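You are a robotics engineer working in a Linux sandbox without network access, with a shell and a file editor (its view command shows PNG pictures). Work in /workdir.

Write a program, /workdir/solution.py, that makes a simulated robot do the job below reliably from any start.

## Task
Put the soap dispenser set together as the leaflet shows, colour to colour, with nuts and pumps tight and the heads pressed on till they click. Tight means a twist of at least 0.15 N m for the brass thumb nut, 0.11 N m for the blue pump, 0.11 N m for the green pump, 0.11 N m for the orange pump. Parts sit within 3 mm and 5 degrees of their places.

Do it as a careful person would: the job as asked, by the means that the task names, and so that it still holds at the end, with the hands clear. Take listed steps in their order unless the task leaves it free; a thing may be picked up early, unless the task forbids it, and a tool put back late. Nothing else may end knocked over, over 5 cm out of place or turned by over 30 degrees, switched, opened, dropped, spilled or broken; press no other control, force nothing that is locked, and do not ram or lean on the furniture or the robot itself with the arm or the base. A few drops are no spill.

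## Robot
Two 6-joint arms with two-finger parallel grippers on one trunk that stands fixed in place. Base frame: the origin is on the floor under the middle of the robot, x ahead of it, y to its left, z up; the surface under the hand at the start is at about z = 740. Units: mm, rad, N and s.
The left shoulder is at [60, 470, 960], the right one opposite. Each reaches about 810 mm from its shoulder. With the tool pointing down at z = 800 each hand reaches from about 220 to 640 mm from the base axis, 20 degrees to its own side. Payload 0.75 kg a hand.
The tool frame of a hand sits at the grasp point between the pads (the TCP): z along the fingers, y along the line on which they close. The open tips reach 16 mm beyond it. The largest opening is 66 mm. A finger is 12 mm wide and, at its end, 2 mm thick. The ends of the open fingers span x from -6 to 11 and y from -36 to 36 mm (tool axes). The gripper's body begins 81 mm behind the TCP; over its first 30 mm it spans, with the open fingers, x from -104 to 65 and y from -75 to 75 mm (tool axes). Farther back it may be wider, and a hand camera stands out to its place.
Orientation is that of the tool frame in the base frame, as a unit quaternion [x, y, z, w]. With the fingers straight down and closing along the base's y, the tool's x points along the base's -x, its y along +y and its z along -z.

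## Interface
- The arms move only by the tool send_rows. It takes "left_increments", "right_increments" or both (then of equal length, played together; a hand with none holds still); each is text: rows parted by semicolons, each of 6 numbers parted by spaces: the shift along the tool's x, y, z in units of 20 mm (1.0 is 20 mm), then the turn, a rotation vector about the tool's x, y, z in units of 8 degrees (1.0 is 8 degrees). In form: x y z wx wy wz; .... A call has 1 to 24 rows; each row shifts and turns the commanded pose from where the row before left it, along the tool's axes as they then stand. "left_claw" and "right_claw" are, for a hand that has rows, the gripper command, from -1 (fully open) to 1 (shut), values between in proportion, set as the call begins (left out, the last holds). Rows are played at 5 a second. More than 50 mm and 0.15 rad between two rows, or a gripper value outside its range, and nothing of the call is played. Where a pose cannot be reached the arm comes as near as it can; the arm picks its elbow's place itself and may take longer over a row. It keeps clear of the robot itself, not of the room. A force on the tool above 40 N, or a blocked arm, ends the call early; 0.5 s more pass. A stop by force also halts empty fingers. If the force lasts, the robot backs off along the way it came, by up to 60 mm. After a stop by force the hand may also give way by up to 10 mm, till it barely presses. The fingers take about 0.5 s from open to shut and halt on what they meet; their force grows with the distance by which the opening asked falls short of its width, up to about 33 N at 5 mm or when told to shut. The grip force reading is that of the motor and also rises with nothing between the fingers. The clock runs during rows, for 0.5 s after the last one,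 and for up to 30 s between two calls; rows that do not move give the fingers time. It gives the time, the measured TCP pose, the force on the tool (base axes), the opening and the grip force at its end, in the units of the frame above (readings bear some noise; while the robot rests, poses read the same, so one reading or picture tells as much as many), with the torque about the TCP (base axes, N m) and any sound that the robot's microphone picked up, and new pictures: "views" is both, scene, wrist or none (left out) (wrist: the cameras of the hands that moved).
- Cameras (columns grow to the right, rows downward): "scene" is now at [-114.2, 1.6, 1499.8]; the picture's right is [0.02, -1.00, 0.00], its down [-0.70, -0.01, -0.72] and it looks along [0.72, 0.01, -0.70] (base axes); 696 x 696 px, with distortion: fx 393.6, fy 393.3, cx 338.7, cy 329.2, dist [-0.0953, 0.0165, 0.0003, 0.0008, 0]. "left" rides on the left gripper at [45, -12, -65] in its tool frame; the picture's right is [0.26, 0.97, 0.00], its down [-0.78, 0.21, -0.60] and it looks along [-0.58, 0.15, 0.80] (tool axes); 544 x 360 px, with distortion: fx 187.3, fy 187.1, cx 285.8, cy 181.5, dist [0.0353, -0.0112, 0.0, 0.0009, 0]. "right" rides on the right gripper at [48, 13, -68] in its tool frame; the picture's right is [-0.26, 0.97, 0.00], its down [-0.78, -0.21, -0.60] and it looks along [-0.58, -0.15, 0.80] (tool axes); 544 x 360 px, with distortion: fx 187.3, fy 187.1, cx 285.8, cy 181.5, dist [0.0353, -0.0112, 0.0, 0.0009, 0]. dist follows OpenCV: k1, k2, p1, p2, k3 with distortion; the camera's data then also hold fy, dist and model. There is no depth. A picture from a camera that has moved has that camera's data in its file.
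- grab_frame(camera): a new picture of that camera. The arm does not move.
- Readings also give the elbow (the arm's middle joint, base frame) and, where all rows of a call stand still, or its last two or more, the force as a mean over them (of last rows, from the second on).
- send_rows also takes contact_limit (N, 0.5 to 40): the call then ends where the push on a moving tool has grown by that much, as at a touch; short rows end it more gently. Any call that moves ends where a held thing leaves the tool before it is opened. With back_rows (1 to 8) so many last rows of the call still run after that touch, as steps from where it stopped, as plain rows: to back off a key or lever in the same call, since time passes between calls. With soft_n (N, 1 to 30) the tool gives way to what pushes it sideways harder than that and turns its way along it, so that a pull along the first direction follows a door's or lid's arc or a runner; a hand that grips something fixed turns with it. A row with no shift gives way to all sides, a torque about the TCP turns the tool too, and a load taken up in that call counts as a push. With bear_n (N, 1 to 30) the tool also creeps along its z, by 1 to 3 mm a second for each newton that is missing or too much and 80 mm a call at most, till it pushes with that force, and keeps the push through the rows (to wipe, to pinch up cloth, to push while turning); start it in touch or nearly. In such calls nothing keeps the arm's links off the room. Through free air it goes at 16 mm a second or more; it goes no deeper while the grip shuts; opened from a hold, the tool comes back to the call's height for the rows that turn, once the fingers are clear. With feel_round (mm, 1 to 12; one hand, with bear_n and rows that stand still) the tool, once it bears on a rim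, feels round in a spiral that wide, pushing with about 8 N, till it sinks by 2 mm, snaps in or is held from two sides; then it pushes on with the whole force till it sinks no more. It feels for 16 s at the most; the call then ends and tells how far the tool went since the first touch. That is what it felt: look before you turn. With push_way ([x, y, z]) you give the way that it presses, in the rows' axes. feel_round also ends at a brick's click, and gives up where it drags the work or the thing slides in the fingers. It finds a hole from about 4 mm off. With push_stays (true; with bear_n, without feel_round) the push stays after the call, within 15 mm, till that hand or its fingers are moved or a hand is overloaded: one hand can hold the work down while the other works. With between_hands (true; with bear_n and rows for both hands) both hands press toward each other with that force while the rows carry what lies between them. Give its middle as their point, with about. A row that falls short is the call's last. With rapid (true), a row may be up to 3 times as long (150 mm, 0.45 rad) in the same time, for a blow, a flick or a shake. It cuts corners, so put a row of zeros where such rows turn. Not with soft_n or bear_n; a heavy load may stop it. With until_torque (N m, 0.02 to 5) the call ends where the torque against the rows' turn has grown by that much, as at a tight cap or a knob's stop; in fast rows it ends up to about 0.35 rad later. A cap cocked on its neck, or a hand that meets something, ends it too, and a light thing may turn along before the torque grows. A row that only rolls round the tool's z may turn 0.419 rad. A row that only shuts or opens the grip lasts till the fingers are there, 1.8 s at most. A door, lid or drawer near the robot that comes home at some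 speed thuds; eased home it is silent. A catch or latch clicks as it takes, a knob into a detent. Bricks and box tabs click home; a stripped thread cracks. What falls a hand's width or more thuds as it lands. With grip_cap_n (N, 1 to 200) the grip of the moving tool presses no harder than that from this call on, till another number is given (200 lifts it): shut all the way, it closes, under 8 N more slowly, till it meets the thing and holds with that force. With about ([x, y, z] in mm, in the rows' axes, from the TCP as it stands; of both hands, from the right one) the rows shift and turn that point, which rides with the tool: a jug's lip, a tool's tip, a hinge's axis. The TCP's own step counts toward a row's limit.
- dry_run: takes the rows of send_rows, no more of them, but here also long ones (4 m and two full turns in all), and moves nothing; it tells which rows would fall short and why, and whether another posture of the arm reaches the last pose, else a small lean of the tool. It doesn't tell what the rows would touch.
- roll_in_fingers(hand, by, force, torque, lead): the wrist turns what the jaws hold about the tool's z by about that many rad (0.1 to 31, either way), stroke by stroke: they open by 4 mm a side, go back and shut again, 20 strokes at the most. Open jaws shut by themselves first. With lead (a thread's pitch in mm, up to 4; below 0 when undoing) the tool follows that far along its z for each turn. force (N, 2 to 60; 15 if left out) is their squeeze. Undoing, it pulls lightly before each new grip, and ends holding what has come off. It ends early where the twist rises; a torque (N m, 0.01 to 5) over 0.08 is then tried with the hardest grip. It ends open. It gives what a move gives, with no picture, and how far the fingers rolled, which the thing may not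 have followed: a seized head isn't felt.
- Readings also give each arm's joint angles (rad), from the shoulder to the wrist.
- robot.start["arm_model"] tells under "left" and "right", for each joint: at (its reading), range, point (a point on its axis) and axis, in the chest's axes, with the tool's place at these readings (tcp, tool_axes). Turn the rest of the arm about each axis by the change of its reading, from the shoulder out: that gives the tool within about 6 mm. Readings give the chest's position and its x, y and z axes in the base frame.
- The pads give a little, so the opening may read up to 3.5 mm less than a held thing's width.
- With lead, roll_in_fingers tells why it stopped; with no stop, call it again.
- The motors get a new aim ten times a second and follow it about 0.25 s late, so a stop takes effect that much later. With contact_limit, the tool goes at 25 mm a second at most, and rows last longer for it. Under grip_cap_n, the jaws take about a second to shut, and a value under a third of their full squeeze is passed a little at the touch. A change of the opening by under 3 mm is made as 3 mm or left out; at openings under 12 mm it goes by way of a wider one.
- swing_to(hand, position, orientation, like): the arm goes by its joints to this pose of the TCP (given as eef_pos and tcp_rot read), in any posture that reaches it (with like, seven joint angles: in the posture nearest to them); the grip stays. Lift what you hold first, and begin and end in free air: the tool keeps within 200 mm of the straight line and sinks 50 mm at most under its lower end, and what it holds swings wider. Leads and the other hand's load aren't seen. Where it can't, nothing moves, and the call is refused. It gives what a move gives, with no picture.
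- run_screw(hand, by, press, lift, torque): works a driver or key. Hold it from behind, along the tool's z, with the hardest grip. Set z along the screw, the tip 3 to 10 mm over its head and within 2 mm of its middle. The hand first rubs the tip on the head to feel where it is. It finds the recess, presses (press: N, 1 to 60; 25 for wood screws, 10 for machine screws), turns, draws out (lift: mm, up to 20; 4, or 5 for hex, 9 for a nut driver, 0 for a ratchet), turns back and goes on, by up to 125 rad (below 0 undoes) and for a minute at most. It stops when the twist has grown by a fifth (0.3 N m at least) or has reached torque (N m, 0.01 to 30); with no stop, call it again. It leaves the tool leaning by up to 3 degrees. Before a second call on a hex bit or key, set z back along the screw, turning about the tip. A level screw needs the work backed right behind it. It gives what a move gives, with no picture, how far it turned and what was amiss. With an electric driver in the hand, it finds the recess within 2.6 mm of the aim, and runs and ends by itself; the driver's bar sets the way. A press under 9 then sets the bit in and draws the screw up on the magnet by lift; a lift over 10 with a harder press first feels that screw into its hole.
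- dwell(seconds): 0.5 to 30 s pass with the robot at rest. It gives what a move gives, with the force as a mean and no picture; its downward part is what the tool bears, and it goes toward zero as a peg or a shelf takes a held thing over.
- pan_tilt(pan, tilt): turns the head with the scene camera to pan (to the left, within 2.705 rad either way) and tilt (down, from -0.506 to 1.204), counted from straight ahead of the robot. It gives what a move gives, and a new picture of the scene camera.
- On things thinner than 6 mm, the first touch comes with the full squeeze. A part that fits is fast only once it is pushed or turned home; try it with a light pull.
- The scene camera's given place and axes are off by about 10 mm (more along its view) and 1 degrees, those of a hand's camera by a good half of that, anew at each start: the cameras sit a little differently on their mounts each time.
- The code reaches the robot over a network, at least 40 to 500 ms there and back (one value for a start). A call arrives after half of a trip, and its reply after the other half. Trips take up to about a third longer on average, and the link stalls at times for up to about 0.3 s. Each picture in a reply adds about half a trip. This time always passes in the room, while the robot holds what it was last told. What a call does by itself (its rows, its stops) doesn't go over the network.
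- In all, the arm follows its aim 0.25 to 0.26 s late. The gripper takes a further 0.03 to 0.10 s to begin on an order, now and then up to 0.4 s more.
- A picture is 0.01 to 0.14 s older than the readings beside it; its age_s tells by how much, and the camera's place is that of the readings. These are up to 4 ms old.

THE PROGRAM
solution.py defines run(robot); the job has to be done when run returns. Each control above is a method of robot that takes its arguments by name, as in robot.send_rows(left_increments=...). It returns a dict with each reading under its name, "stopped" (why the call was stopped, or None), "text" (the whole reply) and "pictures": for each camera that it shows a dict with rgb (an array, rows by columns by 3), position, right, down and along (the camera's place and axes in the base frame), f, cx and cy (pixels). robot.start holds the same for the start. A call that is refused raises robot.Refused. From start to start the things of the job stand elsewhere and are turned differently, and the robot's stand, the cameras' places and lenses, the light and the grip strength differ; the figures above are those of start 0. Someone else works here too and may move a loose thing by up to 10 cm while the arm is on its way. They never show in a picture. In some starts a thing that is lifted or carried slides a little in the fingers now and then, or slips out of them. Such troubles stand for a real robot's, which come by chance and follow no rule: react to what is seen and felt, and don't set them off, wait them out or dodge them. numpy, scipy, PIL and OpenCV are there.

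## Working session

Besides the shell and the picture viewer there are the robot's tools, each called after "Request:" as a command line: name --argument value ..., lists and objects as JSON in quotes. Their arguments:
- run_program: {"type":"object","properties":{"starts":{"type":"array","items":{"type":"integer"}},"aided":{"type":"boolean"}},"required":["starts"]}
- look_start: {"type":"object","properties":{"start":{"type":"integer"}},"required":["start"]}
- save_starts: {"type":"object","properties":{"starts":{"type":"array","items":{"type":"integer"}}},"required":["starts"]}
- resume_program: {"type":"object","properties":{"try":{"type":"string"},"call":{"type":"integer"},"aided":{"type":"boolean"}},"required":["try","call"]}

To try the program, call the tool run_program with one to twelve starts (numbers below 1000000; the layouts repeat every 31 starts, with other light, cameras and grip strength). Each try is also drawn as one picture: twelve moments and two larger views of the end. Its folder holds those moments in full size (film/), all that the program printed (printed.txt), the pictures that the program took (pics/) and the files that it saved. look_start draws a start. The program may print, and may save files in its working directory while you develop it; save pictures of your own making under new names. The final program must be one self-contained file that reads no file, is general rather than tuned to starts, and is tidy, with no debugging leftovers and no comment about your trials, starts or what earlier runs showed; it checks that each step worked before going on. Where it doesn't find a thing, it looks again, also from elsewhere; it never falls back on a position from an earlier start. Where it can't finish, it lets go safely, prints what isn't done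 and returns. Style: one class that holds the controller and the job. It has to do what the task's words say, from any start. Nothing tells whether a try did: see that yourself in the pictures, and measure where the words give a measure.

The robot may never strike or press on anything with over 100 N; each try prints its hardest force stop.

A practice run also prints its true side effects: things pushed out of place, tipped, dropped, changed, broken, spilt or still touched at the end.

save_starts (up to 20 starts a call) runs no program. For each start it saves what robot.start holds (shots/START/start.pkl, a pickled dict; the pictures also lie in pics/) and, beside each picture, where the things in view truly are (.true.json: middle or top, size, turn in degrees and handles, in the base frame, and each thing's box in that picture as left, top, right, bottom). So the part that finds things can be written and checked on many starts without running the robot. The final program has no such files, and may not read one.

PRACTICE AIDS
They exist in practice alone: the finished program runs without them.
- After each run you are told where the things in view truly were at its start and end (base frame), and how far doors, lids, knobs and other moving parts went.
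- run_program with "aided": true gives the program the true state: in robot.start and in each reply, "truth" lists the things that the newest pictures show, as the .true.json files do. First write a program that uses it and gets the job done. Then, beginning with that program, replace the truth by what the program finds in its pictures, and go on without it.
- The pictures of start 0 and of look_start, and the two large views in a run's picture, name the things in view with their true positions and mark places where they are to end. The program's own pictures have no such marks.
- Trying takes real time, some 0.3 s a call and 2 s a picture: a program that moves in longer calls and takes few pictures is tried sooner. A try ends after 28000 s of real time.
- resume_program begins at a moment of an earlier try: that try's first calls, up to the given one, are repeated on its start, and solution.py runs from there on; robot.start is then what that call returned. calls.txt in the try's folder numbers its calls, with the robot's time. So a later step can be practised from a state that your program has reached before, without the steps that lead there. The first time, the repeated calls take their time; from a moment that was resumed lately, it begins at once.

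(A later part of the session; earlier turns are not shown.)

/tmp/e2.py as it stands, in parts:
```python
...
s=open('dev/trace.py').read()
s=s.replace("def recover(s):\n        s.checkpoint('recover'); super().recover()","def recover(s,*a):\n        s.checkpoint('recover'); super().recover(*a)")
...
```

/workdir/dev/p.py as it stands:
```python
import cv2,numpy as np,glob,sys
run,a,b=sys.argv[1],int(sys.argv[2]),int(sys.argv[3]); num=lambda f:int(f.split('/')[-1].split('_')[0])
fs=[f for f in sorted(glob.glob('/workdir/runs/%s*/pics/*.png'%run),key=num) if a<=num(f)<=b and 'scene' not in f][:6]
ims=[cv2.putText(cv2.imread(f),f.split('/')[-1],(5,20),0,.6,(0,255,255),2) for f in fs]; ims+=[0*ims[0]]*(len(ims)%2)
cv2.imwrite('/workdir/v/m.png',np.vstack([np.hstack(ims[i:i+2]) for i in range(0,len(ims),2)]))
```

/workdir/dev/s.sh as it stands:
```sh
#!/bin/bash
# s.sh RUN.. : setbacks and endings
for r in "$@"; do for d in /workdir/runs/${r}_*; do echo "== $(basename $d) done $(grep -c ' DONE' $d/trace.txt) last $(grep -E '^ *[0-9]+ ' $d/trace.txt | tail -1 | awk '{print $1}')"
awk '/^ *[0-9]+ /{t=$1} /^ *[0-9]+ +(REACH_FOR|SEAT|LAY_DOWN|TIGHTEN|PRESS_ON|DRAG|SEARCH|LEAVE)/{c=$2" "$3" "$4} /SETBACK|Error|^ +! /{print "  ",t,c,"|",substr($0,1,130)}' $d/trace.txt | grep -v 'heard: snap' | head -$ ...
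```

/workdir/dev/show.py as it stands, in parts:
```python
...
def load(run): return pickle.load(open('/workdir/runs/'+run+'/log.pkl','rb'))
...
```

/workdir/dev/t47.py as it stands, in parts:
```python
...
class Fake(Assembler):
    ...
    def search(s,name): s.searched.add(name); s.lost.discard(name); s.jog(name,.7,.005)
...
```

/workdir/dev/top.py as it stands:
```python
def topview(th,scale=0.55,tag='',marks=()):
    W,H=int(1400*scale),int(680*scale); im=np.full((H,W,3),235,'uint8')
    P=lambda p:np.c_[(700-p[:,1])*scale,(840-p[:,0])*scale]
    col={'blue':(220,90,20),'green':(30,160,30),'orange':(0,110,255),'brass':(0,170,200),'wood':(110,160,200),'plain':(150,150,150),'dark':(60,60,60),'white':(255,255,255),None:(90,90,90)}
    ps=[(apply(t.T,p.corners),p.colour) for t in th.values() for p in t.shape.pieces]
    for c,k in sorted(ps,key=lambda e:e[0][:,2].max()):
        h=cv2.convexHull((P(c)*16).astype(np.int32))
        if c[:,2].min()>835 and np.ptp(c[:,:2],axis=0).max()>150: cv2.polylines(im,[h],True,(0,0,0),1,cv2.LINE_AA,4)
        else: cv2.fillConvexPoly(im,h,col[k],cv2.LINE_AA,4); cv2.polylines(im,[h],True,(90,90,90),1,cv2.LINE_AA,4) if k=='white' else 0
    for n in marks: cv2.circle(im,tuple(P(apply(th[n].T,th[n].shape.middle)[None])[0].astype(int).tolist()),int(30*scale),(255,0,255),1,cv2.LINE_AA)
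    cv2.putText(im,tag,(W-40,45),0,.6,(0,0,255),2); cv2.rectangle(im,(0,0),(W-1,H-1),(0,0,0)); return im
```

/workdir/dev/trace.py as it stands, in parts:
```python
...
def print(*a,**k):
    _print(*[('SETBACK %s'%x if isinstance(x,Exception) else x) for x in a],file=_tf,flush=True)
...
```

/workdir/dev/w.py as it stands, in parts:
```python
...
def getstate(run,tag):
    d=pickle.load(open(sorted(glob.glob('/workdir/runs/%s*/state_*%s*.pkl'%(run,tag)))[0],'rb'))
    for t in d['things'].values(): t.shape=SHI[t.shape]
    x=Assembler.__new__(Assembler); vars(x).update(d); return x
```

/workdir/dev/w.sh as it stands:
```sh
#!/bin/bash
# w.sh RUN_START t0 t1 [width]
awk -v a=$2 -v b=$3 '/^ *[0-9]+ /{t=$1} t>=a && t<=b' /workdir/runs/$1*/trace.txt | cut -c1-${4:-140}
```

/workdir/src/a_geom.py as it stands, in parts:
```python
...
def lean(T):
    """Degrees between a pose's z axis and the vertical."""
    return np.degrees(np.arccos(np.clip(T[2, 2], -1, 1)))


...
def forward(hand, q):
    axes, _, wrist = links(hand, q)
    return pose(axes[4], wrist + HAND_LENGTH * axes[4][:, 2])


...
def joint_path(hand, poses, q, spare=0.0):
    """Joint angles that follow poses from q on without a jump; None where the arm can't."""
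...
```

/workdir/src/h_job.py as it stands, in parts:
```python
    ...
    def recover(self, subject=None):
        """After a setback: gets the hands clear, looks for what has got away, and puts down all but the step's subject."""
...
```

Request:
run_program --starts '[247,218,219,220,222,223,224,225]' --aided true

```text
start 247: the program ran to its end; ended at 2136 s after 1115 calls; force stops 0; side effects: none; picture: runs/074_start247/film.png
truly, at the start (base frame, mm): neck bar middle [290.0, -33.0, 759.0], turned -99.0 degrees; blue dispenser bottle middle [576.0, 315.0, 800.0], turned 164.0 degrees; green dispenser bottle middle [285.0, 233.0, 800.0], turned 129.0 degrees; orange dispenser bottle middle [496.0, 463.0, 800.0], turned 160.0 degrees; brass thumb nut middle [367.0, 196.0, 748.0], turned 114.0 degrees; brass thumb nut middle [471.0, 256.0, 748.0], turned 77.0 degrees; blue pump middle [528.0, -469.0, 754.0], turned 137.0 degrees; blue pump head middle [430.0, -457.0, 751.0], turned -30.0 degrees; green pump middle [461.0, -400.0, 754.0], turned -88.0 degrees; green pump head middle [286.0, -351.0, 751.0], turned 58.0 degrees; orange pump middle [227.0, -209.0, 754.0], turned 88.0 degrees; orange pump head middle [552.0, -207.0, 751.0], turned -2.0 degrees; pump holder middle [518.0, -395.0, 794.0], turned -102.0 degrees; peg board middle [333.0, -338.0, 752.0], turned -102.0 degrees; bar rest middle [290.0, -33.0, 748.0], turned -99.0 degrees; dispenser stand middle [468.0, -50.0, 803.0], turned -90.0 degrees
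truly, at the end (base frame, mm): neck bar middle [467.0, -48.0, 850.0], turned -89.0 degrees; blue dispenser bottle middle [464.0, 35.0, 810.0], turned 91.0 degrees; green dispenser bottle middle [467.0, -49.0, 810.0], turned 92.0 degrees; orange dispenser bottle middle [467.0, -135.0, 810.0], turned 92.0 degrees; brass thumb nut middle [468.0, -193.0, 862.0], turned -12.0 degrees; brass thumb nut middle [464.0, 93.0, 862.0], turned 6.0 degrees; blue pump middle [464.0, 35.0, 826.0], turned 0.0 degrees; blue pump head middle [453.0, 35.0, 893.0], turned -89.0 degrees; green pump middle [467.0, -49.0, 826.0], turned 38.0 degrees; green pump head middle [455.0, -50.0, 893.0], turned -89.0 degrees; orange pump middle [467.0, -135.0, 826.0], turned -12.0 degrees; orange pump head middle [455.0, -135.0, 893.0], turned -90.0 degrees; pump holder middle [518.0, -395.0, 794.0], turned -102.0 degrees
12 done; real 2618

start 218: the program ran to its end; ended at 2918 s after 1362 calls; force stops 2, the hardest at 40 N; side effects: none; picture: runs/074_start218/film.png
truly, at the start (base frame, mm): neck bar middle [312.0, 213.0, 759.0], turned -93.0 degrees; blue dispenser bottle middle [466.0, 618.0, 800.0], turned -50.0 degrees; green dispenser bottle middle [600.0, 184.0, 800.0], turned -137.0 degrees; orange dispenser bottle middle [297.0, 453.0, 800.0], turned 111.0 degrees; brass thumb nut middle [384.0, 433.0, 748.0], turned -123.0 degrees; brass thumb nut middle [461.0, 496.0, 748.0], turned -165.0 degrees; blue pump middle [363.0, 79.0, 754.0], turned 106.0 degrees; blue pump head middle [579.0, 6.0, 751.0], turned -129.0 degrees; green pump middle [551.0, -62.0, 754.0], turned -143.0 degrees; green pump head middle [373.0, -166.0, 751.0], turned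 -20.0 degrees; orange pump middle [430.0, -138.0, 754.0], turned 173.0 degrees; orange pump head middle [363.0, -350.0, 751.0], turned 133.0 degrees; peg board middle [331.0, -99.0, 752.0], turned -93.0 degrees; dispenser stand middle [468.0, 100.0, 803.0], turned -90.0 degrees; bar rest middle [312.0, 213.0, 748.0], turned -93.0 degrees; pump holder middle [504.0, -235.0, 794.0], turned -92.0 degrees
truly, at the end (base frame, mm): neck bar middle [434.0, 114.0, 850.0], turned -80.0 degrees; blue dispenser bottle middle [418.0, 198.0, 810.0], turned -82.0 degrees; green dispenser bottle middle [433.0, 115.0, 810.0], turned -78.0 degrees; orange dispenser bottle middle [448.0, 31.0, 810.0], turned 99.0 degrees; brass thumb nut middle [458.0, -26.0, 862.0], turned -43.0 degrees; brass thumb nut middle [407.0, 256.0, 862.0], turned 160.0 degrees; blue pump middle [418.0, 198.0, 826.0], turned -5.0 degrees; blue pump head middle [407.0, 196.0, 894.0], turned -81.0 degrees; green pump middle [433.0, 115.0, 826.0], turned -1.0 degrees; green pump head middle [421.0, 113.0, 893.0], turned -80.0 degrees; orange pump middle [448.0, 31.0, 826.0], turned 122.0 degrees; orange pump head middle [437.0, 29.0, 893.0], turned -80.0 degrees
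12 done; real 3146

start 219: the program ran to its end; ended at 1370 s after 723 calls; force stops 3, the hardest at 40 N; side effects: none; picture: runs/074_start219/film.png
truly, at the start (base frame, mm): neck bar middle [313.0, 50.0, 759.0], turned -90.0 degrees; blue dispenser bottle middle [396.0, 351.0, 800.0], turned 3.0 degrees; green dispenser bottle middle [271.0, 261.0, 800.0], turned -144.0 degrees; orange dispenser bottle middle [270.0, 388.0, 800.0], turned 152.0 degrees; brass thumb nut middle [453.0, 451.0, 748.0], turned -121.0 degrees; brass thumb nut middle [612.0, 96.0, 748.0], turned 17.0 degrees; blue pump middle [545.0, -73.0, 754.0], turned -104.0 degrees; blue pump head middle [264.0, -304.0, 751.0], turned -155.0 degrees; green pump middle [229.0, -151.0, 746.0], turned 72.0 degrees; green pump head middle [408.0, -236.0, 751.0], turned 3.0 degrees; orange pump middle [378.0, -113.0, 755.0], turned -130.0 degrees; orange pump head middle [386.0, 111.0, 751.0], turned -102.0 degrees; dispenser stand middle [468.0, 50.0, 803.0], turned -90.0 degrees; bar rest middle [313.0, 50.0, 748.0], turned -90.0 degrees; peg board middle [348.0, -260.0, 752.0], turned -90.0 degrees; pump holder middle [488.0, -270.0, 794.0], turned -90.0 degrees
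truly, at the end (base frame, mm): neck bar middle [497.0, 33.0, 793.0], turned -90.0 degrees; blue dispenser bottle middle [468.0, 135.0, 810.0], turned -89.0 degrees; green dispenser bottle middle [468.0, 50.0, 810.0], turned -92.0 degrees; orange dispenser bottle middle [468.0, -35.0, 810.0], turned -89.0 degrees; brass thumb nut middle [453.0, 451.0, 748.0], turned -121.0 degrees; brass thumb nut middle [613.0, 97.0, 748.0], turned 19.0 degrees; blue pump middle [482.0, 294.0, 754.0], turned -48.0 degrees; blue pump head middle [264.0, -304.0, 751.0], turned -155.0 degrees; green pump middle [229.0, -151.0, 746.0], turned 72.0 degrees; green pump head middle [408.0, -236.0, 751.0], turned 3.0 degrees; orange pump middle [378.0, -113.0, 755.0], turned -130.0 degrees; orange pump head middle [386.0, 111.0, 751.0], turned -102.0 degrees
3 done; real 1299

start 220: the program ran to its end; ended at 2345 s after 1250 calls; force stops 0; side effects: none; picture: runs/074_start220/film.png
truly, at the start (base frame, mm): neck bar middle [359.0, -2.0, 759.0], turned -85.0 degrees; blue dispenser bottle middle [385.0, 362.0, 800.0], turned 165.0 degrees; green dispenser bottle middle [291.0, 230.0, 800.0], turned -59.0 degrees; orange dispenser bottle middle [440.0, 453.0, 800.0], turned 100.0 degrees; brass thumb nut middle [561.0, 63.0, 748.0], turned -33.0 degrees; brass thumb nut middle [682.0, 298.0, 748.0], turned -1.0 degrees; blue pump middle [466.0, -445.0, 754.0], turned 159.0 degrees; blue pump head middle [312.0, -312.0, 751.0], turned 105.0 degrees; green pump middle [244.0, -137.0, 754.0], turned -105.0 degrees; green pump head middle [581.0, -299.0, 751.0], turned 99.0 degrees; orange pump middle [448.0, -371.0, 758.0], turned 114.0 degrees; orange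 pump head middle [358.0, -211.0, 751.0], turned 98.0 degrees; bar rest middle [359.0, -2.0, 748.0], turned -85.0 degrees; dispenser stand middle [468.0, 0.0, 803.0], turned -90.0 degrees; peg board middle [347.0, -324.0, 752.0], turned -88.0 degrees; pump holder middle [489.0, -335.0, 794.0], turned -86.0 degrees
truly, at the end (base frame, mm): neck bar middle [468.0, 0.0, 850.0], turned -90.0 degrees; blue dispenser bottle middle [467.0, 86.0, 810.0], turned 89.0 degrees; green dispenser bottle middle [466.0, 1.0, 810.0], turned -91.0 degrees; orange dispenser bottle middle [467.0, -84.0, 810.0], turned -89.0 degrees; brass thumb nut middle [467.0, -142.0, 862.0], turned -146.0 degrees; brass thumb nut middle [467.0, 144.0, 862.0], turned -49.0 degrees; blue pump middle [467.0, 86.0, 826.0], turned 17.0 degrees; blue pump head middle [456.0, 86.0, 893.0], turned -89.0 degrees; green pump middle [466.0, 1.0, 826.0], turned 1.0 degrees; green pump head middle [455.0, 1.0, 893.0], turned -90.0 degrees; orange pump middle [467.0, -84.0, 826.0], turned -48.0 degrees; orange pump head middle [456.0, -84.0, 893.0], turned -89.0 degrees; pump holder middle [489.0, -335.0, 794.0], turned -86.0 degrees
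12 done; real 2742

start 222: the program ran to its end; ended at 2191 s after 1222 calls; force stops 0; side effects: none; picture: runs/074_start222/film.png
truly, at the start (base frame, mm): neck bar middle [302.0, 144.0, 759.0], turned -76.0 degrees; blue dispenser bottle middle [430.0, 313.0, 800.0], turned 101.0 degrees; green dispenser bottle middle [545.0, 374.0, 800.0], turned 24.0 degrees; orange dispenser bottle middle [317.0, 514.0, 800.0], turned 99.0 degrees; brass thumb nut middle [264.0, 363.0, 748.0], turned 23.0 degrees; brass thumb nut middle [583.0, 161.0, 748.0], turned 94.0 degrees; blue pump middle [590.0, -279.0, 754.0], turned -127.0 degrees; blue pump head middle [393.0, -432.0, 751.0], turned 65.0 degrees; green pump middle [547.0, -63.0, 754.0], turned -102.0 degrees; green pump head middle [276.0, -195.0, 751.0], turned -87.0 degrees; orange pump middle [415.0, -189.0, 757.0], turned 178.0 degrees; orange pump head middle [255.0, -310.0, 751.0], turned -101.0 degrees; bar rest middle [302.0, 144.0, 748.0], turned -76.0 degrees; dispenser stand middle [468.0, 50.0, 803.0], turned -90.0 degrees; peg board middle [348.0, -260.0, 752.0], turned -90.0 degrees; pump holder middle [482.0, -301.0, 794.0], turned -92.0 degrees
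truly, at the end (base frame, mm): neck bar middle [466.0, 51.0, 850.0], turned -91.0 degrees; blue dispenser bottle middle [468.0, 135.0, 810.0], turned 90.0 degrees; green dispenser bottle middle [467.0, 51.0, 810.0], turned -92.0 degrees; orange dispenser bottle middle [465.0, -35.0, 810.0], turned -92.0 degrees; brass thumb nut middle [469.0, 193.0, 862.0], turned 131.0 degrees; brass thumb nut middle [464.0, -93.0, 862.0], turned 101.0 degrees; blue pump middle [468.0, 135.0, 826.0], turned 31.0 degrees; blue pump head middle [456.0, 136.0, 893.0], turned -91.0 degrees; green pump middle [467.0, 51.0, 826.0], turned 50.0 degrees; green pump head middle [456.0, 51.0, 893.0], turned -91.0 degrees; orange pump middle [465.0, -35.0, 826.0], turned -10.0 degrees; orange pump head middle [454.0, -35.0, 893.0], turned -91.0 degrees
12 done; real 2617

start 223: the program ran to its end; ended at 2358 s after 1189 calls; force stops 0; side effects: none; picture: runs/074_start223/film.png
truly, at the start (base frame, mm): neck bar middle [334.0, 69.0, 759.0], turned -86.0 degrees; blue dispenser bottle middle [412.0, 304.0, 800.0], turned -85.0 degrees; green dispenser bottle middle [597.0, 354.0, 800.0], turned -62.0 degrees; orange dispenser bottle middle [376.0, 394.0, 800.0], turned -82.0 degrees; brass thumb nut middle [652.0, 192.0, 748.0], turned 113.0 degrees; brass thumb nut middle [545.0, 133.0, 748.0], turned 103.0 degrees; blue pump middle [652.0, -146.0, 754.0], turned 57.0 degrees; blue pump head middle [234.0, -230.0, 751.0], turned -16.0 degrees; green pump middle [317.0, -427.0, 754.0], turned 135.0 degrees; green pump head middle [258.0, -402.0, 751.0], turned -20.0 degrees; orange pump middle [491.0, -445.0, 754.0], turned 77.0 degrees; orange pump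 head middle [381.0, -296.0, 751.0], turned -87.0 degrees; bar rest middle [334.0, 69.0, 748.0], turned -86.0 degrees; dispenser stand middle [468.0, 0.0, 803.0], turned -90.0 degrees; peg board middle [337.0, -283.0, 752.0], turned -95.0 degrees
truly, at the end (base frame, mm): neck bar middle [460.0, 0.0, 850.0], turned -89.0 degrees; blue dispenser bottle middle [460.0, 87.0, 810.0], turned -90.0 degrees; green dispenser bottle middle [462.0, 1.0, 810.0], turned -90.0 degrees; orange dispenser bottle middle [462.0, -84.0, 810.0], turned -88.0 degrees; brass thumb nut middle [459.0, 144.0, 862.0], turned 57.0 degrees; brass thumb nut middle [463.0, -142.0, 862.0], turned -47.0 degrees; blue pump middle [460.0, 87.0, 826.0], turned -11.0 degrees; blue pump head middle [448.0, 87.0, 894.0], turned -90.0 degrees; green pump middle [462.0, 1.0, 826.0], turned -13.0 degrees; green pump head middle [450.0, 0.0, 894.0], turned -89.0 degrees; orange pump middle [462.0, -84.0, 826.0], turned -16.0 degrees; orange pump head middle [451.0, -84.0, 893.0], turned -89.0 degrees; pump holder middle [546.0, -358.0, 794.0], turned -98.0 degrees
12 done; real 2760

start 224: the program ran to its end; ended at 2170 s after 1150 calls; force stops 0; side effects: none; picture: runs/074_start224/film.png
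truly, at the start (base frame, mm): neck bar middle [306.0, 121.0, 759.0], turned -87.0 degrees; blue dispenser bottle middle [453.0, 447.0, 800.0], turned 136.0 degrees; green dispenser bottle middle [593.0, 78.0, 800.0], turned -62.0 degrees; orange dispenser bottle middle [355.0, 352.0, 800.0], turned -169.0 degrees; brass thumb nut middle [464.0, 348.0, 748.0], turned 1.0 degrees; brass thumb nut middle [619.0, 342.0, 748.0], turned -168.0 degrees; blue pump middle [532.0, -212.0, 754.0], turned -21.0 degrees; blue pump head middle [567.0, -298.0, 751.0], turned 28.0 degrees; green pump middle [478.0, -476.0, 754.0], turned -104.0 degrees; green pump head middle [300.0, -293.0, 763.0], turned -175.0 degrees; orange pump middle [598.0, -20.0, 754.0], turned 0.0 degrees; orange pump head middle [233.0, -28.0, 751.0], turned -170.0 degrees; bar rest middle [306.0, 121.0, 748.0], turned -87.0 degrees; peg board middle [306.0, -210.0, 752.0], turned -95.0 degrees; dispenser stand middle [468.0, 50.0, 803.0], turned -90.0 degrees; pump holder middle [466.0, -324.0, 794.0], turned -79.0 degrees
truly, at the end (base frame, mm): neck bar middle [463.0, 48.0, 850.0], turned -91.0 degrees; blue dispenser bottle middle [465.0, 133.0, 810.0], turned 89.0 degrees; green dispenser bottle middle [462.0, 48.0, 810.0], turned -90.0 degrees; orange dispenser bottle middle [461.0, -37.0, 810.0], turned -93.0 degrees; brass thumb nut middle [466.0, 192.0, 862.0], turned -43.0 degrees; brass thumb nut middle [459.0, -94.0, 862.0], turned -150.0 degrees; blue pump middle [465.0, 133.0, 826.0], turned 13.0 degrees; blue pump head middle [454.0, 134.0, 893.0], turned -92.0 degrees; green pump middle [462.0, 48.0, 826.0], turned -73.0 degrees; green pump head middle [450.0, 48.0, 893.0],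 turned -91.0 degrees; orange pump middle [461.0, -37.0, 826.0], turned -14.0 degrees; orange pump head middle [449.0, -37.0, 893.0], turned -92.0 degrees; pump holder middle [466.0, -324.0, 794.0], turned -79.0 degrees
12 done; real 2538

start 225: the program ran to its end; ended at 3053 s after 1651 calls; force stops 0; side effects: none; picture: runs/074_start225/film.png
truly, at the start (base frame, mm): neck bar middle [320.0, -66.0, 759.0], turned -88.0 degrees; blue dispenser bottle middle [540.0, 187.0, 800.0], turned -93.0 degrees; green dispenser bottle middle [392.0, 210.0, 800.0], turned 162.0 degrees; orange dispenser bottle middle [576.0, 284.0, 800.0], turned 78.0 degrees; brass thumb nut middle [379.0, 98.0, 748.0], turned 47.0 degrees; brass thumb nut middle [596.0, 47.0, 748.0], turned 101.0 degrees; blue pump middle [612.0, -200.0, 754.0], turned -146.0 degrees; blue pump head middle [299.0, -468.0, 751.0], turned 31.0 degrees; green pump middle [580.0, -267.0, 758.0], turned 51.0 degrees; green pump head middle [617.0, -386.0, 751.0], turned 40.0 degrees; orange pump middle [454.0, -380.0, 752.0], turned -158.0 degrees; orange pump head middle [551.0, -521.0, 751.0], turned -109.0 degrees; bar rest middle [320.0, -66.0, 748.0], turned -88.0 degrees; dispenser stand middle [518.0, -50.0, 803.0], turned -90.0 degrees; peg board middle [351.0, -351.0, 752.0], turned -105.0 degrees; pump holder middle [538.0, -370.0, 794.0], turned -90.0 degrees
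truly, at the end (base frame, mm): neck bar middle [491.0, -41.0, 850.0], turned -85.0 degrees; blue dispenser bottle middle [483.0, 43.0, 810.0], turned -83.0 degrees; green dispenser bottle middle [491.0, -43.0, 810.0], turned 97.0 degrees; orange dispenser bottle middle [500.0, -126.0, 810.0], turned 97.0 degrees; brass thumb nut middle [476.0, 100.0, 862.0], turned 45.0 degrees; brass thumb nut middle [505.0, -185.0, 862.0], turned 69.0 degrees; blue pump middle [483.0, 43.0, 826.0], turned 8.0 degrees; blue pump head middle [471.0, 42.0, 894.0], turned -84.0 degrees; green pump middle [491.0, -43.0, 826.0], turned -56.0 degrees; green pump head middle [480.0, -44.0, 893.0], turned -85.0 degrees; orange pump middle [500.0, -126.0, 826.0], turned 180.0 degrees; orange pump head middle [488.0, -128.0, 893.0], turned -84.0 degrees; pump holder middle [536.0, -365.0, 794.0], turned -89.0 degrees
12 done; real 3322
```

```bash
cd /workdir; N=24 dev/s.sh 074
```

```text
== 074_start218 done 12 last 2915
   288 REACH_FOR blue head | SETBACK there is no room to take the blue head that way
   360 REACH_FOR orange bottle | SETBACK the orange bottle isn't as it was
   2289 LEAVE left blue | SETBACK the blue head doesn't seem to sit right
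   2384 REACH_FOR blue head |      ! 2389 STOP send stopped in row 10 (left hand): the force on the tool passed its limit at 40 N (the reading [455. 179. 930.] 
   2384 REACH_FOR blue head | SETBACK the left arm stopped: stopped in row 10 (left hand): the force on the tool passed its limit at 40 N (the readings are from
   2389 REACH_FOR blue head |      ! 2395 STOP send stopped in row 6 (left hand): the force on the tool passed its limit at 40 N (the readings [433. 180. 927.] 
   2389 REACH_FOR blue head | SETBACK the left arm stopped: stopped in row 6 (left hand): the force on the tool passed its limit at 40 N (the readings are from 
   2398 SEAT blue head |      ! heard: pop
   2410 SEAT blue head | SETBACK the blue pump isn't as it was
== 074_start219 done 3 last 1370
   473 REACH_FOR neck bar |      ! 476 STOP send stopped in row 5 (left hand): the held thing left the tool; the commanded pose is now the  [316.  48. 826.] [
   473 REACH_FOR neck bar | SETBACK the left arm stopped: stopped in row 5 (left hand): the held thing left the tool; the commanded pose is now the measured o
   734 SEAT neck bar |      ! 736 STOP send stopped in row 3 (left hand): the force on the tool passed its limit at 40 N (the readings [505.  18. 911.] [
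   734 SEAT neck bar | SETBACK the left arm stopped: stopped in row 3 (left hand): the force on the tool passed its limit at 40 N (the readings are from 
   745 SEAT neck bar |      ! 746 STOP send stopped in row 3 (left hand): the force on the tool passed its limit at 40 N (the readings [505.  18. 906.] [
   745 SEAT neck bar | SETBACK the left arm stopped: stopped in row 3 (left hand): the force on the tool passed its limit at 40 N (the readings are from 
   755 SEAT neck bar |      ! 757 STOP send stopped in row 3 (left hand): the force on the tool passed its limit at 40 N (the readings [505.  19. 901.] [
   755 SEAT neck bar | SETBACK the left arm stopped: stopped in row 3 (left hand): the force on the tool passed its limit at 40 N (the readings are from 
   1279 LAY_DOWN left left | SETBACK the right nut has slipped in the fingers
   1288 LAY_DOWN left  | SETBACK the right nut has slipped in the fingers
   1359 SEARCH right nut | SETBACK the neck bar can't be got at
   1363 SEARCH right nut | SETBACK the neck bar can't be got at
== 074_start220 done 12 last 2345
   1542 REACH_FOR orange pump | SETBACK the orange pump isn't as it was
== 074_start222 done 12 last 2188
   2142 REACH_FOR orange head | SETBACK the left arm can't follow its way
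== 074_start223 done 12 last 2358
   235 REACH_FOR right nut | SETBACK there is no room to take the right nut that way
   1252 REACH_FOR blue pump | SETBACK there is no room to take the blue pump that way
== 074_start224 done 12 last 2170
   1177 REACH_FOR blue pump | SETBACK there is no room to take the blue pump that way
== 074_start225 done 12 last 3050
   344 REACH_FOR right nut | SETBACK there is no room to take the right nut that way
   419 SEARCH right nut | SETBACK there is no place for the right nut
   437 REACH_FOR right nut | SETBACK there is no room to take the right nut that way
   832 SEARCH blue pump | SETBACK the green pump can't be got at
   2077 REACH_FOR green pump | SETBACK the green pump has slipped in the fingers
   2342 REACH_FOR orange pump | SETBACK the orange pump isn't as it was
   2697 REACH_FOR green head | SETBACK the green head isn't as it was
== 074_start247 done 12 last 2134
   451 REACH_FOR left nut | SETBACK the left nut isn't as it was
```

```bash
cd /workdir && dev/w.sh 074_start219 455 900 200 | cut -c1-190
```

```text
 455  LEAVE left blue bottle
 460   refit stand 0.68/-0.0 d [-1.9 -5.7 -0.8] err [-1.4  1.1 -0.9] l0/0
 460   refit blue bottle 0.87/0.0 d [-0.1 -1.3  0.4] err [-1.2  1.4 -0.1] l1/0
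 460 DONE blue bottle [ 0. -1. 70.] yaw -1.0 tilt 0 stand [468.0, 50.0] -90.0 bottle -91.0 real 572
 460 REACH_FOR neck bar left c3 w42 tilt18 e1.73
 465  refit neck bar 0.97/0.1 d [-0.3 -0.2 -0.6] err [-1.1  1.8 -1.2] l0/0
 468  refit neck bar 0.98/0.2 d [ 0.  -0.1 -0.2] err [-1.1  1.7 -1.4] l0/0
 468  refit orange head 0.77/0.1 d [ 0.1  0.6 -1.1] err [-1.2  2.2 -0.4] l1/0
 468  refit rest 0.47/-0.6 d [0. 0. 0.] err [-0.6  1.3 -0.4] l0/0
 473 grip 0.88/0.2 gap 41.4 d [-0.6 -0.  -0.1] [ 0.  0. -0.] err [-0.6  1.9 -1.2] l0/0
     ! 476 STOP send stopped in row 5 (left hand): the held thing left the tool; the commanded pose is now the  [316.  48. 826.] [ 400. -540. 1147.]
SETBACK the left arm stopped: stopped in row 5 (left hand): the held thing left the tool; the commanded pose is now the measured one
 476 RECOVER neck bar
 485  SEARCH stand
 534   found stand [-0.9  1.7 -0.7] l0/0
 534  SEARCH neck bar
 579   found neck bar [-0.3  1.7 -1.1] l0/0
 579  SEARCH blue bottle
 606   refit stand 0.69/-0.1 d [ 0.1 -0.4  0.4] err [-0.7  1.5 -0.2] l0/0
 606   refit blue bottle 0.92/0.0 d [-0.5 -1.  -0.5] err [-1.1  1.6 -0.6] l1/0
 606   found blue bottle [-1.5  1.4 -0.1] l0/0
 606  SEARCH green bottle
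 652   refit stand 0.76/-0.0 d [-0.1 -0.5 -0.1] err [-0.9  0.7 -0.3] l0/0
 652   refit green bottle 0.80/-0.3 d [-0.9  2.3 -1.6] err [-0.9  1.2 -1.7] l1/0
 652   found green bottle [-0.8  2.1 -0.1] l0/0
 652  SEARCH orange bottle
 703   refit stand 0.74/0.1 d [ 0.   1.  -1.4] err [-1.2  1.9 -1.7] l0/0
 703   refit orange bottle 0.90/0.1 d [-0.6 -0.9  0.6] err [-0.3  2.  -0.7] l0/0
 703   found orange bottle [-0.2  1.9 -1.4] l0/0
 703 REACH_FOR neck bar left c3 w42 tilt27 e1.83
 714  refit neck bar 0.97/0.1 d [-0.2 -0.1 -0.1] err [-0.5  1.6 -1.2] l0/0
 717  refit neck bar 0.98/0.2 d [-0.1 -0.4 -0.1] err [-0.6  1.2 -1.3] l0/0
 717  refit orange head 0.84/0.4 d [ 1.  -0.2 -0.7] err [-0.2  2.  -1. ] l1/0
 717  refit rest 0.42/-0.5 d [0. 0. 0.] err [-1.6  2.3 -0.4] l0/0
 722 grip 0.81/0.2 gap 41.4 d [-0.1 -0.1  0. ] [ 0. -0. -0.] err [-0.9  1.8 -1.3] l0/0
 727 grip 0.81/0.2 gap 41.4 d [ 0. -0. -0.] [ 0. -0.  0.] err [-1.   1.2 -1.3] l0/0
 727 SEAT neck bar left c1 w42 tilt27 e1.24
 730  grip 0.78/0.0 gap 41.4 d [ 0.9 -0.6 -1.6] [-0.  0. -0.] err [-1.2  3.  -0. ] l0/1
 730  PEEK left stand
 734   grip 0.80/0.1 gap 41.4 d [-1.   0.6  1.7] [ 0. -0.  0.] err [-1.2  1.5 -1.4] l1/1
     ! 736 STOP send stopped in row 3 (left hand): the force on the tool passed its limit at 40 N (the readings [505.  18. 911.] [ 401. -540. 1146.]
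SETBACK the left arm stopped: stopped in row 3 (left hand): the force on the tool passed its limit at 40 N (the readings are from after the stop); the commanded pose is now the measured one
 736 RECOVER neck bar
 738 SEAT neck bar left c4 w42 tilt27 e1.24
 741  grip 0.71/0.1 gap 41.5 d [-1.4 -0.2 -0.4] [ 1. -1. -1.] err [-1.1 -0.2 -1.3] l2/4
 741  PEEK left stand
 745   grip 0.70/-0.0 gap 41.5 d [ 0.   0.1 -0.2] [ 0.  0. -0.] err [-1.   0.1 -1.5] l2/4
     ! 746 STOP send stopped in row 3 (left hand): the force on the tool passed its limit at 40 N (the readings [505.  18. 906.] [ 401. -540. 1146.]
SETBACK the left arm stopped: stopped in row 3 (left hand): the force on the tool passed its limit at 40 N (the readings are from after the stop); the commanded pose is now the measured one
 746 RECOVER neck bar
 749 SEAT neck bar left c7 w42 tilt26 e1.25
 752  grip 0.54/0.3 gap 41.3 d [ 0.8 -0.7 -0.4] [-1.  0.  0.] err [-1.7  0.8 -4.3] l2/9
 752  PEEK left stand
 755   grip 0.59/0.5 gap 41.3 d [0.3 0.4 0.7] [ 0. -0.  0.] err [-1.7  1.1 -5.2] l2/9
     ! 757 STOP send stopped in row 3 (left hand): the force on the tool passed its limit at 40 N (the readings [505.  19. 901.] [ 401. -540. 1146.]
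SETBACK the left arm stopped: stopped in row 3 (left hand): the force on the tool passed its limit at 40 N (the readings are from after the stop); the commanded pose is now the measured one
 757 RECOVER neck bar
 766  SEARCH stand
 812   found stand [-0.8  1.9 -0.1] l0/0
 812  SEARCH neck bar
```

View /workdir/runs/074_start219/film.png

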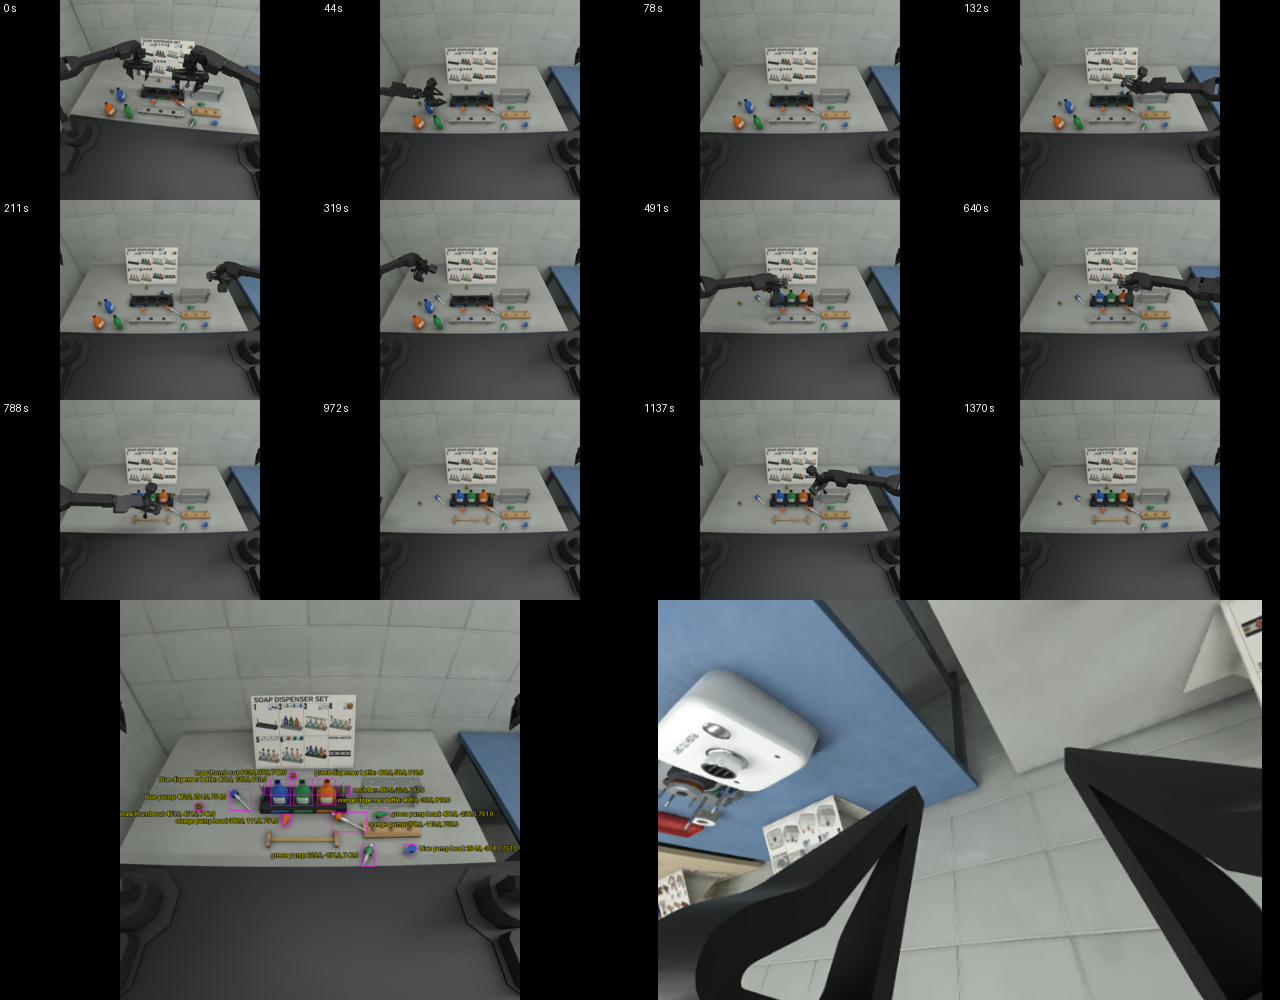

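```bash
cd /workdir && export OMP_NUM_THREADS=1 OPENBLAS_NUM_THREADS=1; ls runs/074_start219 | grep state; awk '$2>=724 && $2<=770' runs/074_start219/calls.txt | cut -c1-150 | tr '\n' ';'; cat > dev/t61.py <<'E'
exec(open('/workdir/dev/w.py').read())
for tag in ('00736','00746','00757'):
    x=getstate('074_start219',tag); a=x.arms['left']
    print(tag,'goal',a.goal,'tool',forward('left',a.goal)[:3,3],'bar',(forward('left',a.goal)@a.grip)[:3,3],lean(forward('left',a.goal)@a.grip))
    print('  aim',a.aim,'offset',a.offset)
E
python dev/t61.py; python - <<'E'
import glob,json,os
fs=sorted(glob.glob('/workdir/runs/074_start219/pics/*_left.json'),key=lambda f:int(os.path.basename(f).split('_')[0]))
for f in fs:
    d=json.load(open(f)); p=d['position']
    n=int(os.path.basename(f).split('_')[0])
    if 380<n<470: print(n,p,d['along'])
E
```

```text
state_00237.4_keep_in_reach_blue_pump.pkl
state_00237.4_keep_in_reach_left_nut.pkl
state_00237.4_keep_in_reach_right_nut.pkl
state_00328.2_fit_orange_bottle.pkl
state_00328.2_keep_in_reach_blue_head.pkl
state_00328.2_keep_in_reach_green_head.pkl
state_00328.2_keep_in_reach_green_pump.pkl
state_00328.2_keep_in_reach_orange_head.pkl
state_00328.2_keep_in_reach_orange_pump.pkl
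state_00376.7_fit_green_bottle.pkl
state_00418.2_fit_blue_bottle.pkl
state_00459.7_fit_neck_bar.pkl
state_00475.7_recover.pkl
state_00735.6_recover.pkl
state_00746.4_recover.pkl
state_00757.1_recover.pkl
state_01279.3_recover.pkl
state_01288.0_recover.pkl
state_01358.9_recover.pkl
state_01366.0_rest_arms_.pkl
state_01369.6_end.pkl
state_01369.6_put_back_pump_holder.pkl
state_01369.6_rest_arms_.pkl
383 726.1 s send_rows;384 727.2 s send_rows;385 729.2 s swing_to;386 730.3 s send_rows;387 732.8 s send_rows;388 733.9 s send_rows;389 735.6 s send_rows;390 737.1 s send_rows;391 738.3 s swing_to;392 740.0 s swing_to;393 741.1 s send_rows;394 743.7 s send_rows;395 744.7 s send_rows;396 746.4 s send_rows;397 747.9 s send_rows;398 749.1 s swing_to;399 750.7 s swing_to;400 751.8 s send_rows;401 754.3 s send_rows;402 755.4 s send_rows;403 757.1 s send_rows;404 758.6 s send_rows;405 760.1 s send_rows;406 761.3 s swing_to;407 763.4 s send_rows;408 766.3 s send_rows;409 768.0 s send_rows;395 [371.3, 55.6, 1019.3] [0.0079, 0.3327, -0.9431]
397 [443.5, 82.0, 994.2] [0.3035, 0.2705, -0.9137]
399 [373.0, -22.0, 1012.3] [-0.0342, 0.4464, -0.8941]
403 [452.3, 87.8, 993.6] [-0.1163, -0.3449, -0.9314]
405 [402.0, 132.7, 988.5] [0.1518, -0.3697, -0.9167]
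427 [303.6, 146.8, 873.1] [0.1776, -0.8859, -0.4284]
429 [304.8, 146.7, 848.6] [0.1775, -0.8835, -0.4334]
432 [306.8, 125.6, 809.5] [0.1814, -0.8806, -0.4378]
434 [304.7, 123.0, 942.9] [0.1667, -0.8869, -0.4308]
436 [459.3, 130.0, 958.4] [0.1712, -0.8931, -0.416]
438 [503.6, 82.4, 969.2] [0.1541, -0.8987, -0.4106]
443 [457.2, 129.2, 958.1] [0.163, -0.8966, -0.4117]
445 [503.4, 83.3, 970.2] [0.1499, -0.8985, -0.4127]
451 [455.9, 128.7, 958.2] [0.1742, -0.8856, -0.4306]
453 [503.6, 83.3, 969.3] [0.162, -0.8884, -0.4293]
462 [474.5, 156.4, 1010.4] [-0.3309, -0.3219, -0.8871]
465 [464.6, 94.8, 1030.1] [0.2931, 0.2777, -0.9149]
467 [540.3, 146.5, 1040.6] [0.0183, 0.093, -0.9955]
469 [229.6, 119.1, 989.4] [0.7452, -0.1932, -0.6383]Traceback (most recent call last):
  File "/workdir/dev/t61.py", line 3, in <module>
    x=getstate('074_start219',tag); a=x.arms['left']
  File "<string>", line 24, in getstate
IndexError: list index out of range
```

```bash
cd /workdir && export OMP_NUM_THREADS=1 OPENBLAS_NUM_THREADS=1; sed -i "s/'00736'/'00735'/" dev/t61.py; python dev/t61.py; python dev/p.py 074_start219 434 455
```

```text
00735 goal [ 0.69  0.92  0.69  0.37  1.26 -0.95] tool [502.71  17.99 904.9 ] bar [502.48  16.39 891.01] 1.2244420014077961
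  aim [ 0.67  0.88  0.68  0.42  1.25 -0.98] offset [ 0.01  0.01 -0.01 -0.04  0.01  0.03]
00746 goal [ 0.69  0.93  0.69  0.37  1.26 -0.95] tool [502.82  18.11 899.7 ] bar [502.41  15.5  886.98] 2.4732249126441745
  aim [ 0.67  0.88  0.68  0.42  1.25 -0.98] offset [ 0.01  0.01 -0.01 -0.04  0.01  0.03]
00757 goal [ 0.7   0.93  0.69  0.34  1.26 -0.94] tool [502.39  19.27 895.08] bar [501.9   17.94 881.52] 1.4167928258038538
  aim [ 0.68  0.89  0.68  0.38  1.25 -0.97] offset [ 0.01  0.01 -0.01 -0.04  0.01  0.03]
```

View /workdir/v/m.png

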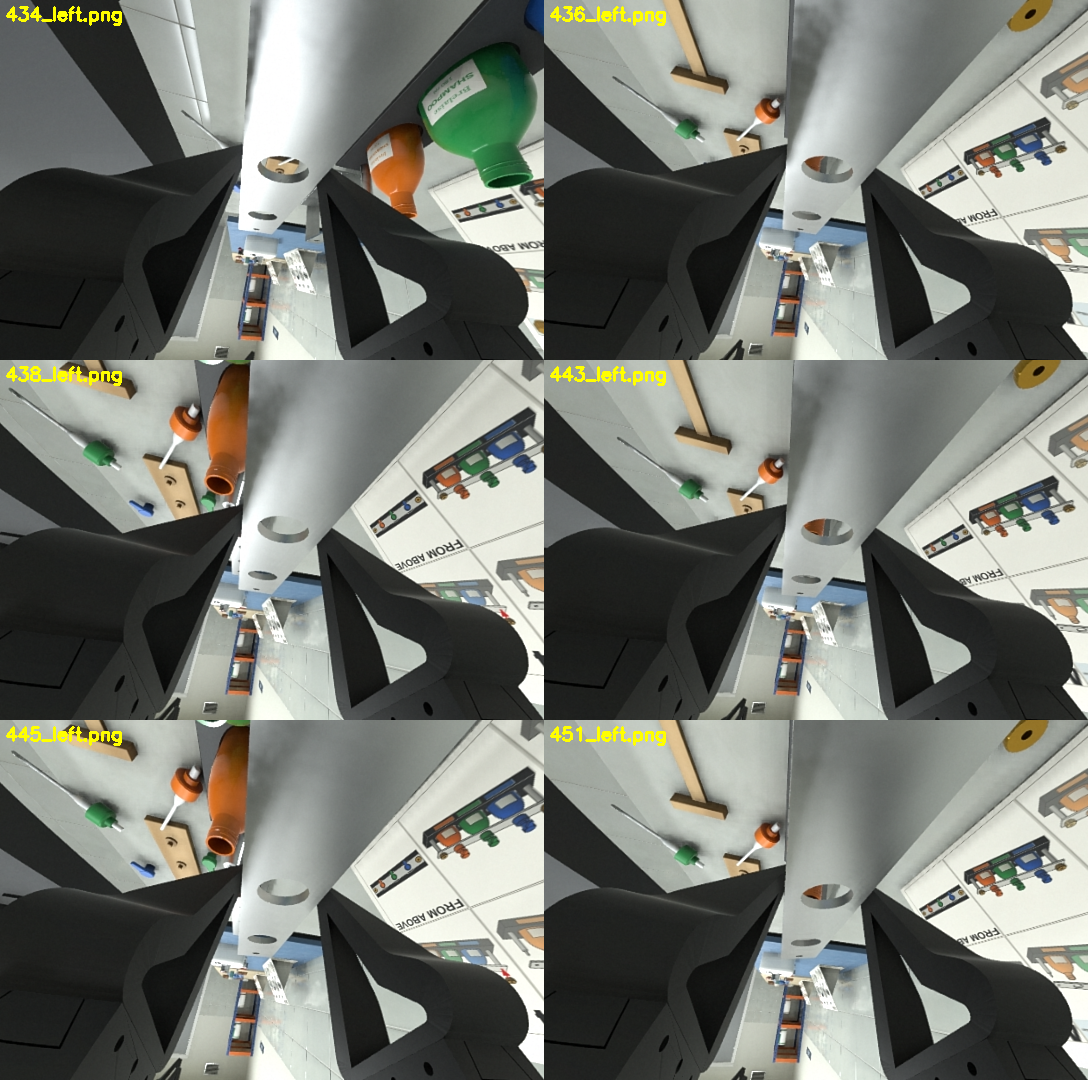

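```bash
cd /workdir && export OMP_NUM_THREADS=1 OPENBLAS_NUM_THREADS=1; cat > dev/t62.py <<'E'
exec(open('/workdir/dev/w.py').read())
import re
for f in sorted(glob.glob('/workdir/runs/0[5-7]*/trace.txt')):
    d=f.rsplit('/',1)[0]; last=''
    for l in open(f):
        m=re.match(r'\s*(\d+)\s+([A-Z_]{4,}.*)',l)
        if m: last=m[2][:40]
        m=re.search(r'! (\d+) STOP (\w+) .*\((left|right) hand\): the force',l)
        if m and not last.startswith('PRESS'):
            c=[s for s in glob.glob(d+'/state_*recover.pkl') if abs(float(s.split('state_')[1].split('_')[0])-int(m[1]))<1.1]
            if c:
                a=pickle.load(open(c[0],'rb'))['arms'][m[3]]
                print(d.split('/')[-1],m[1],m[2],last,'| q',a.goal,a.held)
x=getstate('074_start219','00735'); a=x.arms['left']; T=forward('left',a.goal); T[:3,3]=[514,4,925]
print(joint_path('left',[T],a.goal))
E
python dev/t62.py 2>&1 | cut -c1-170
```

```text
069_start26 624 send REACH_FOR orange head right c4 w0 tilt15 | q [0.61 0.33 2.25 0.03 0.84 0.05] None
073_start216 1483 swing REACH_FOR green pump right c13 w12 tilt1 | q [ 0.27  0.15  2.14 -0.3   0.48  2.12] None
073_start216 1500 swing REACH_FOR green pump right c15 w30 tilt4 | q [ 0.58  0.41  1.88 -0.76  1.05  2.51] None
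073_start216 2035 send REACH_FOR blue head right c7 w26 tilt30  | q [-0.13  0.36  2.03  0.49  1.1  -2.59] None
074_start218 2389 send REACH_FOR blue head left c2 w26 tilt32 e | q [ 0.77  0.33  1.66 -0.48  0.94  0.94] blue head
074_start218 2395 send RECOVER blue head | q [ 0.8   0.34  1.63 -0.43  1.07  0.92] blue head
074_start219 736 send PEEK left stand | q [ 0.69  0.92  0.69  0.37  1.26 -0.95] neck bar
074_start219 746 send PEEK left stand | q [ 0.69  0.93  0.69  0.37  1.26 -0.95] neck bar
074_start219 757 send PEEK left stand | q [ 0.7   0.93  0.69  0.34  1.26 -0.94] neck bar
None
```

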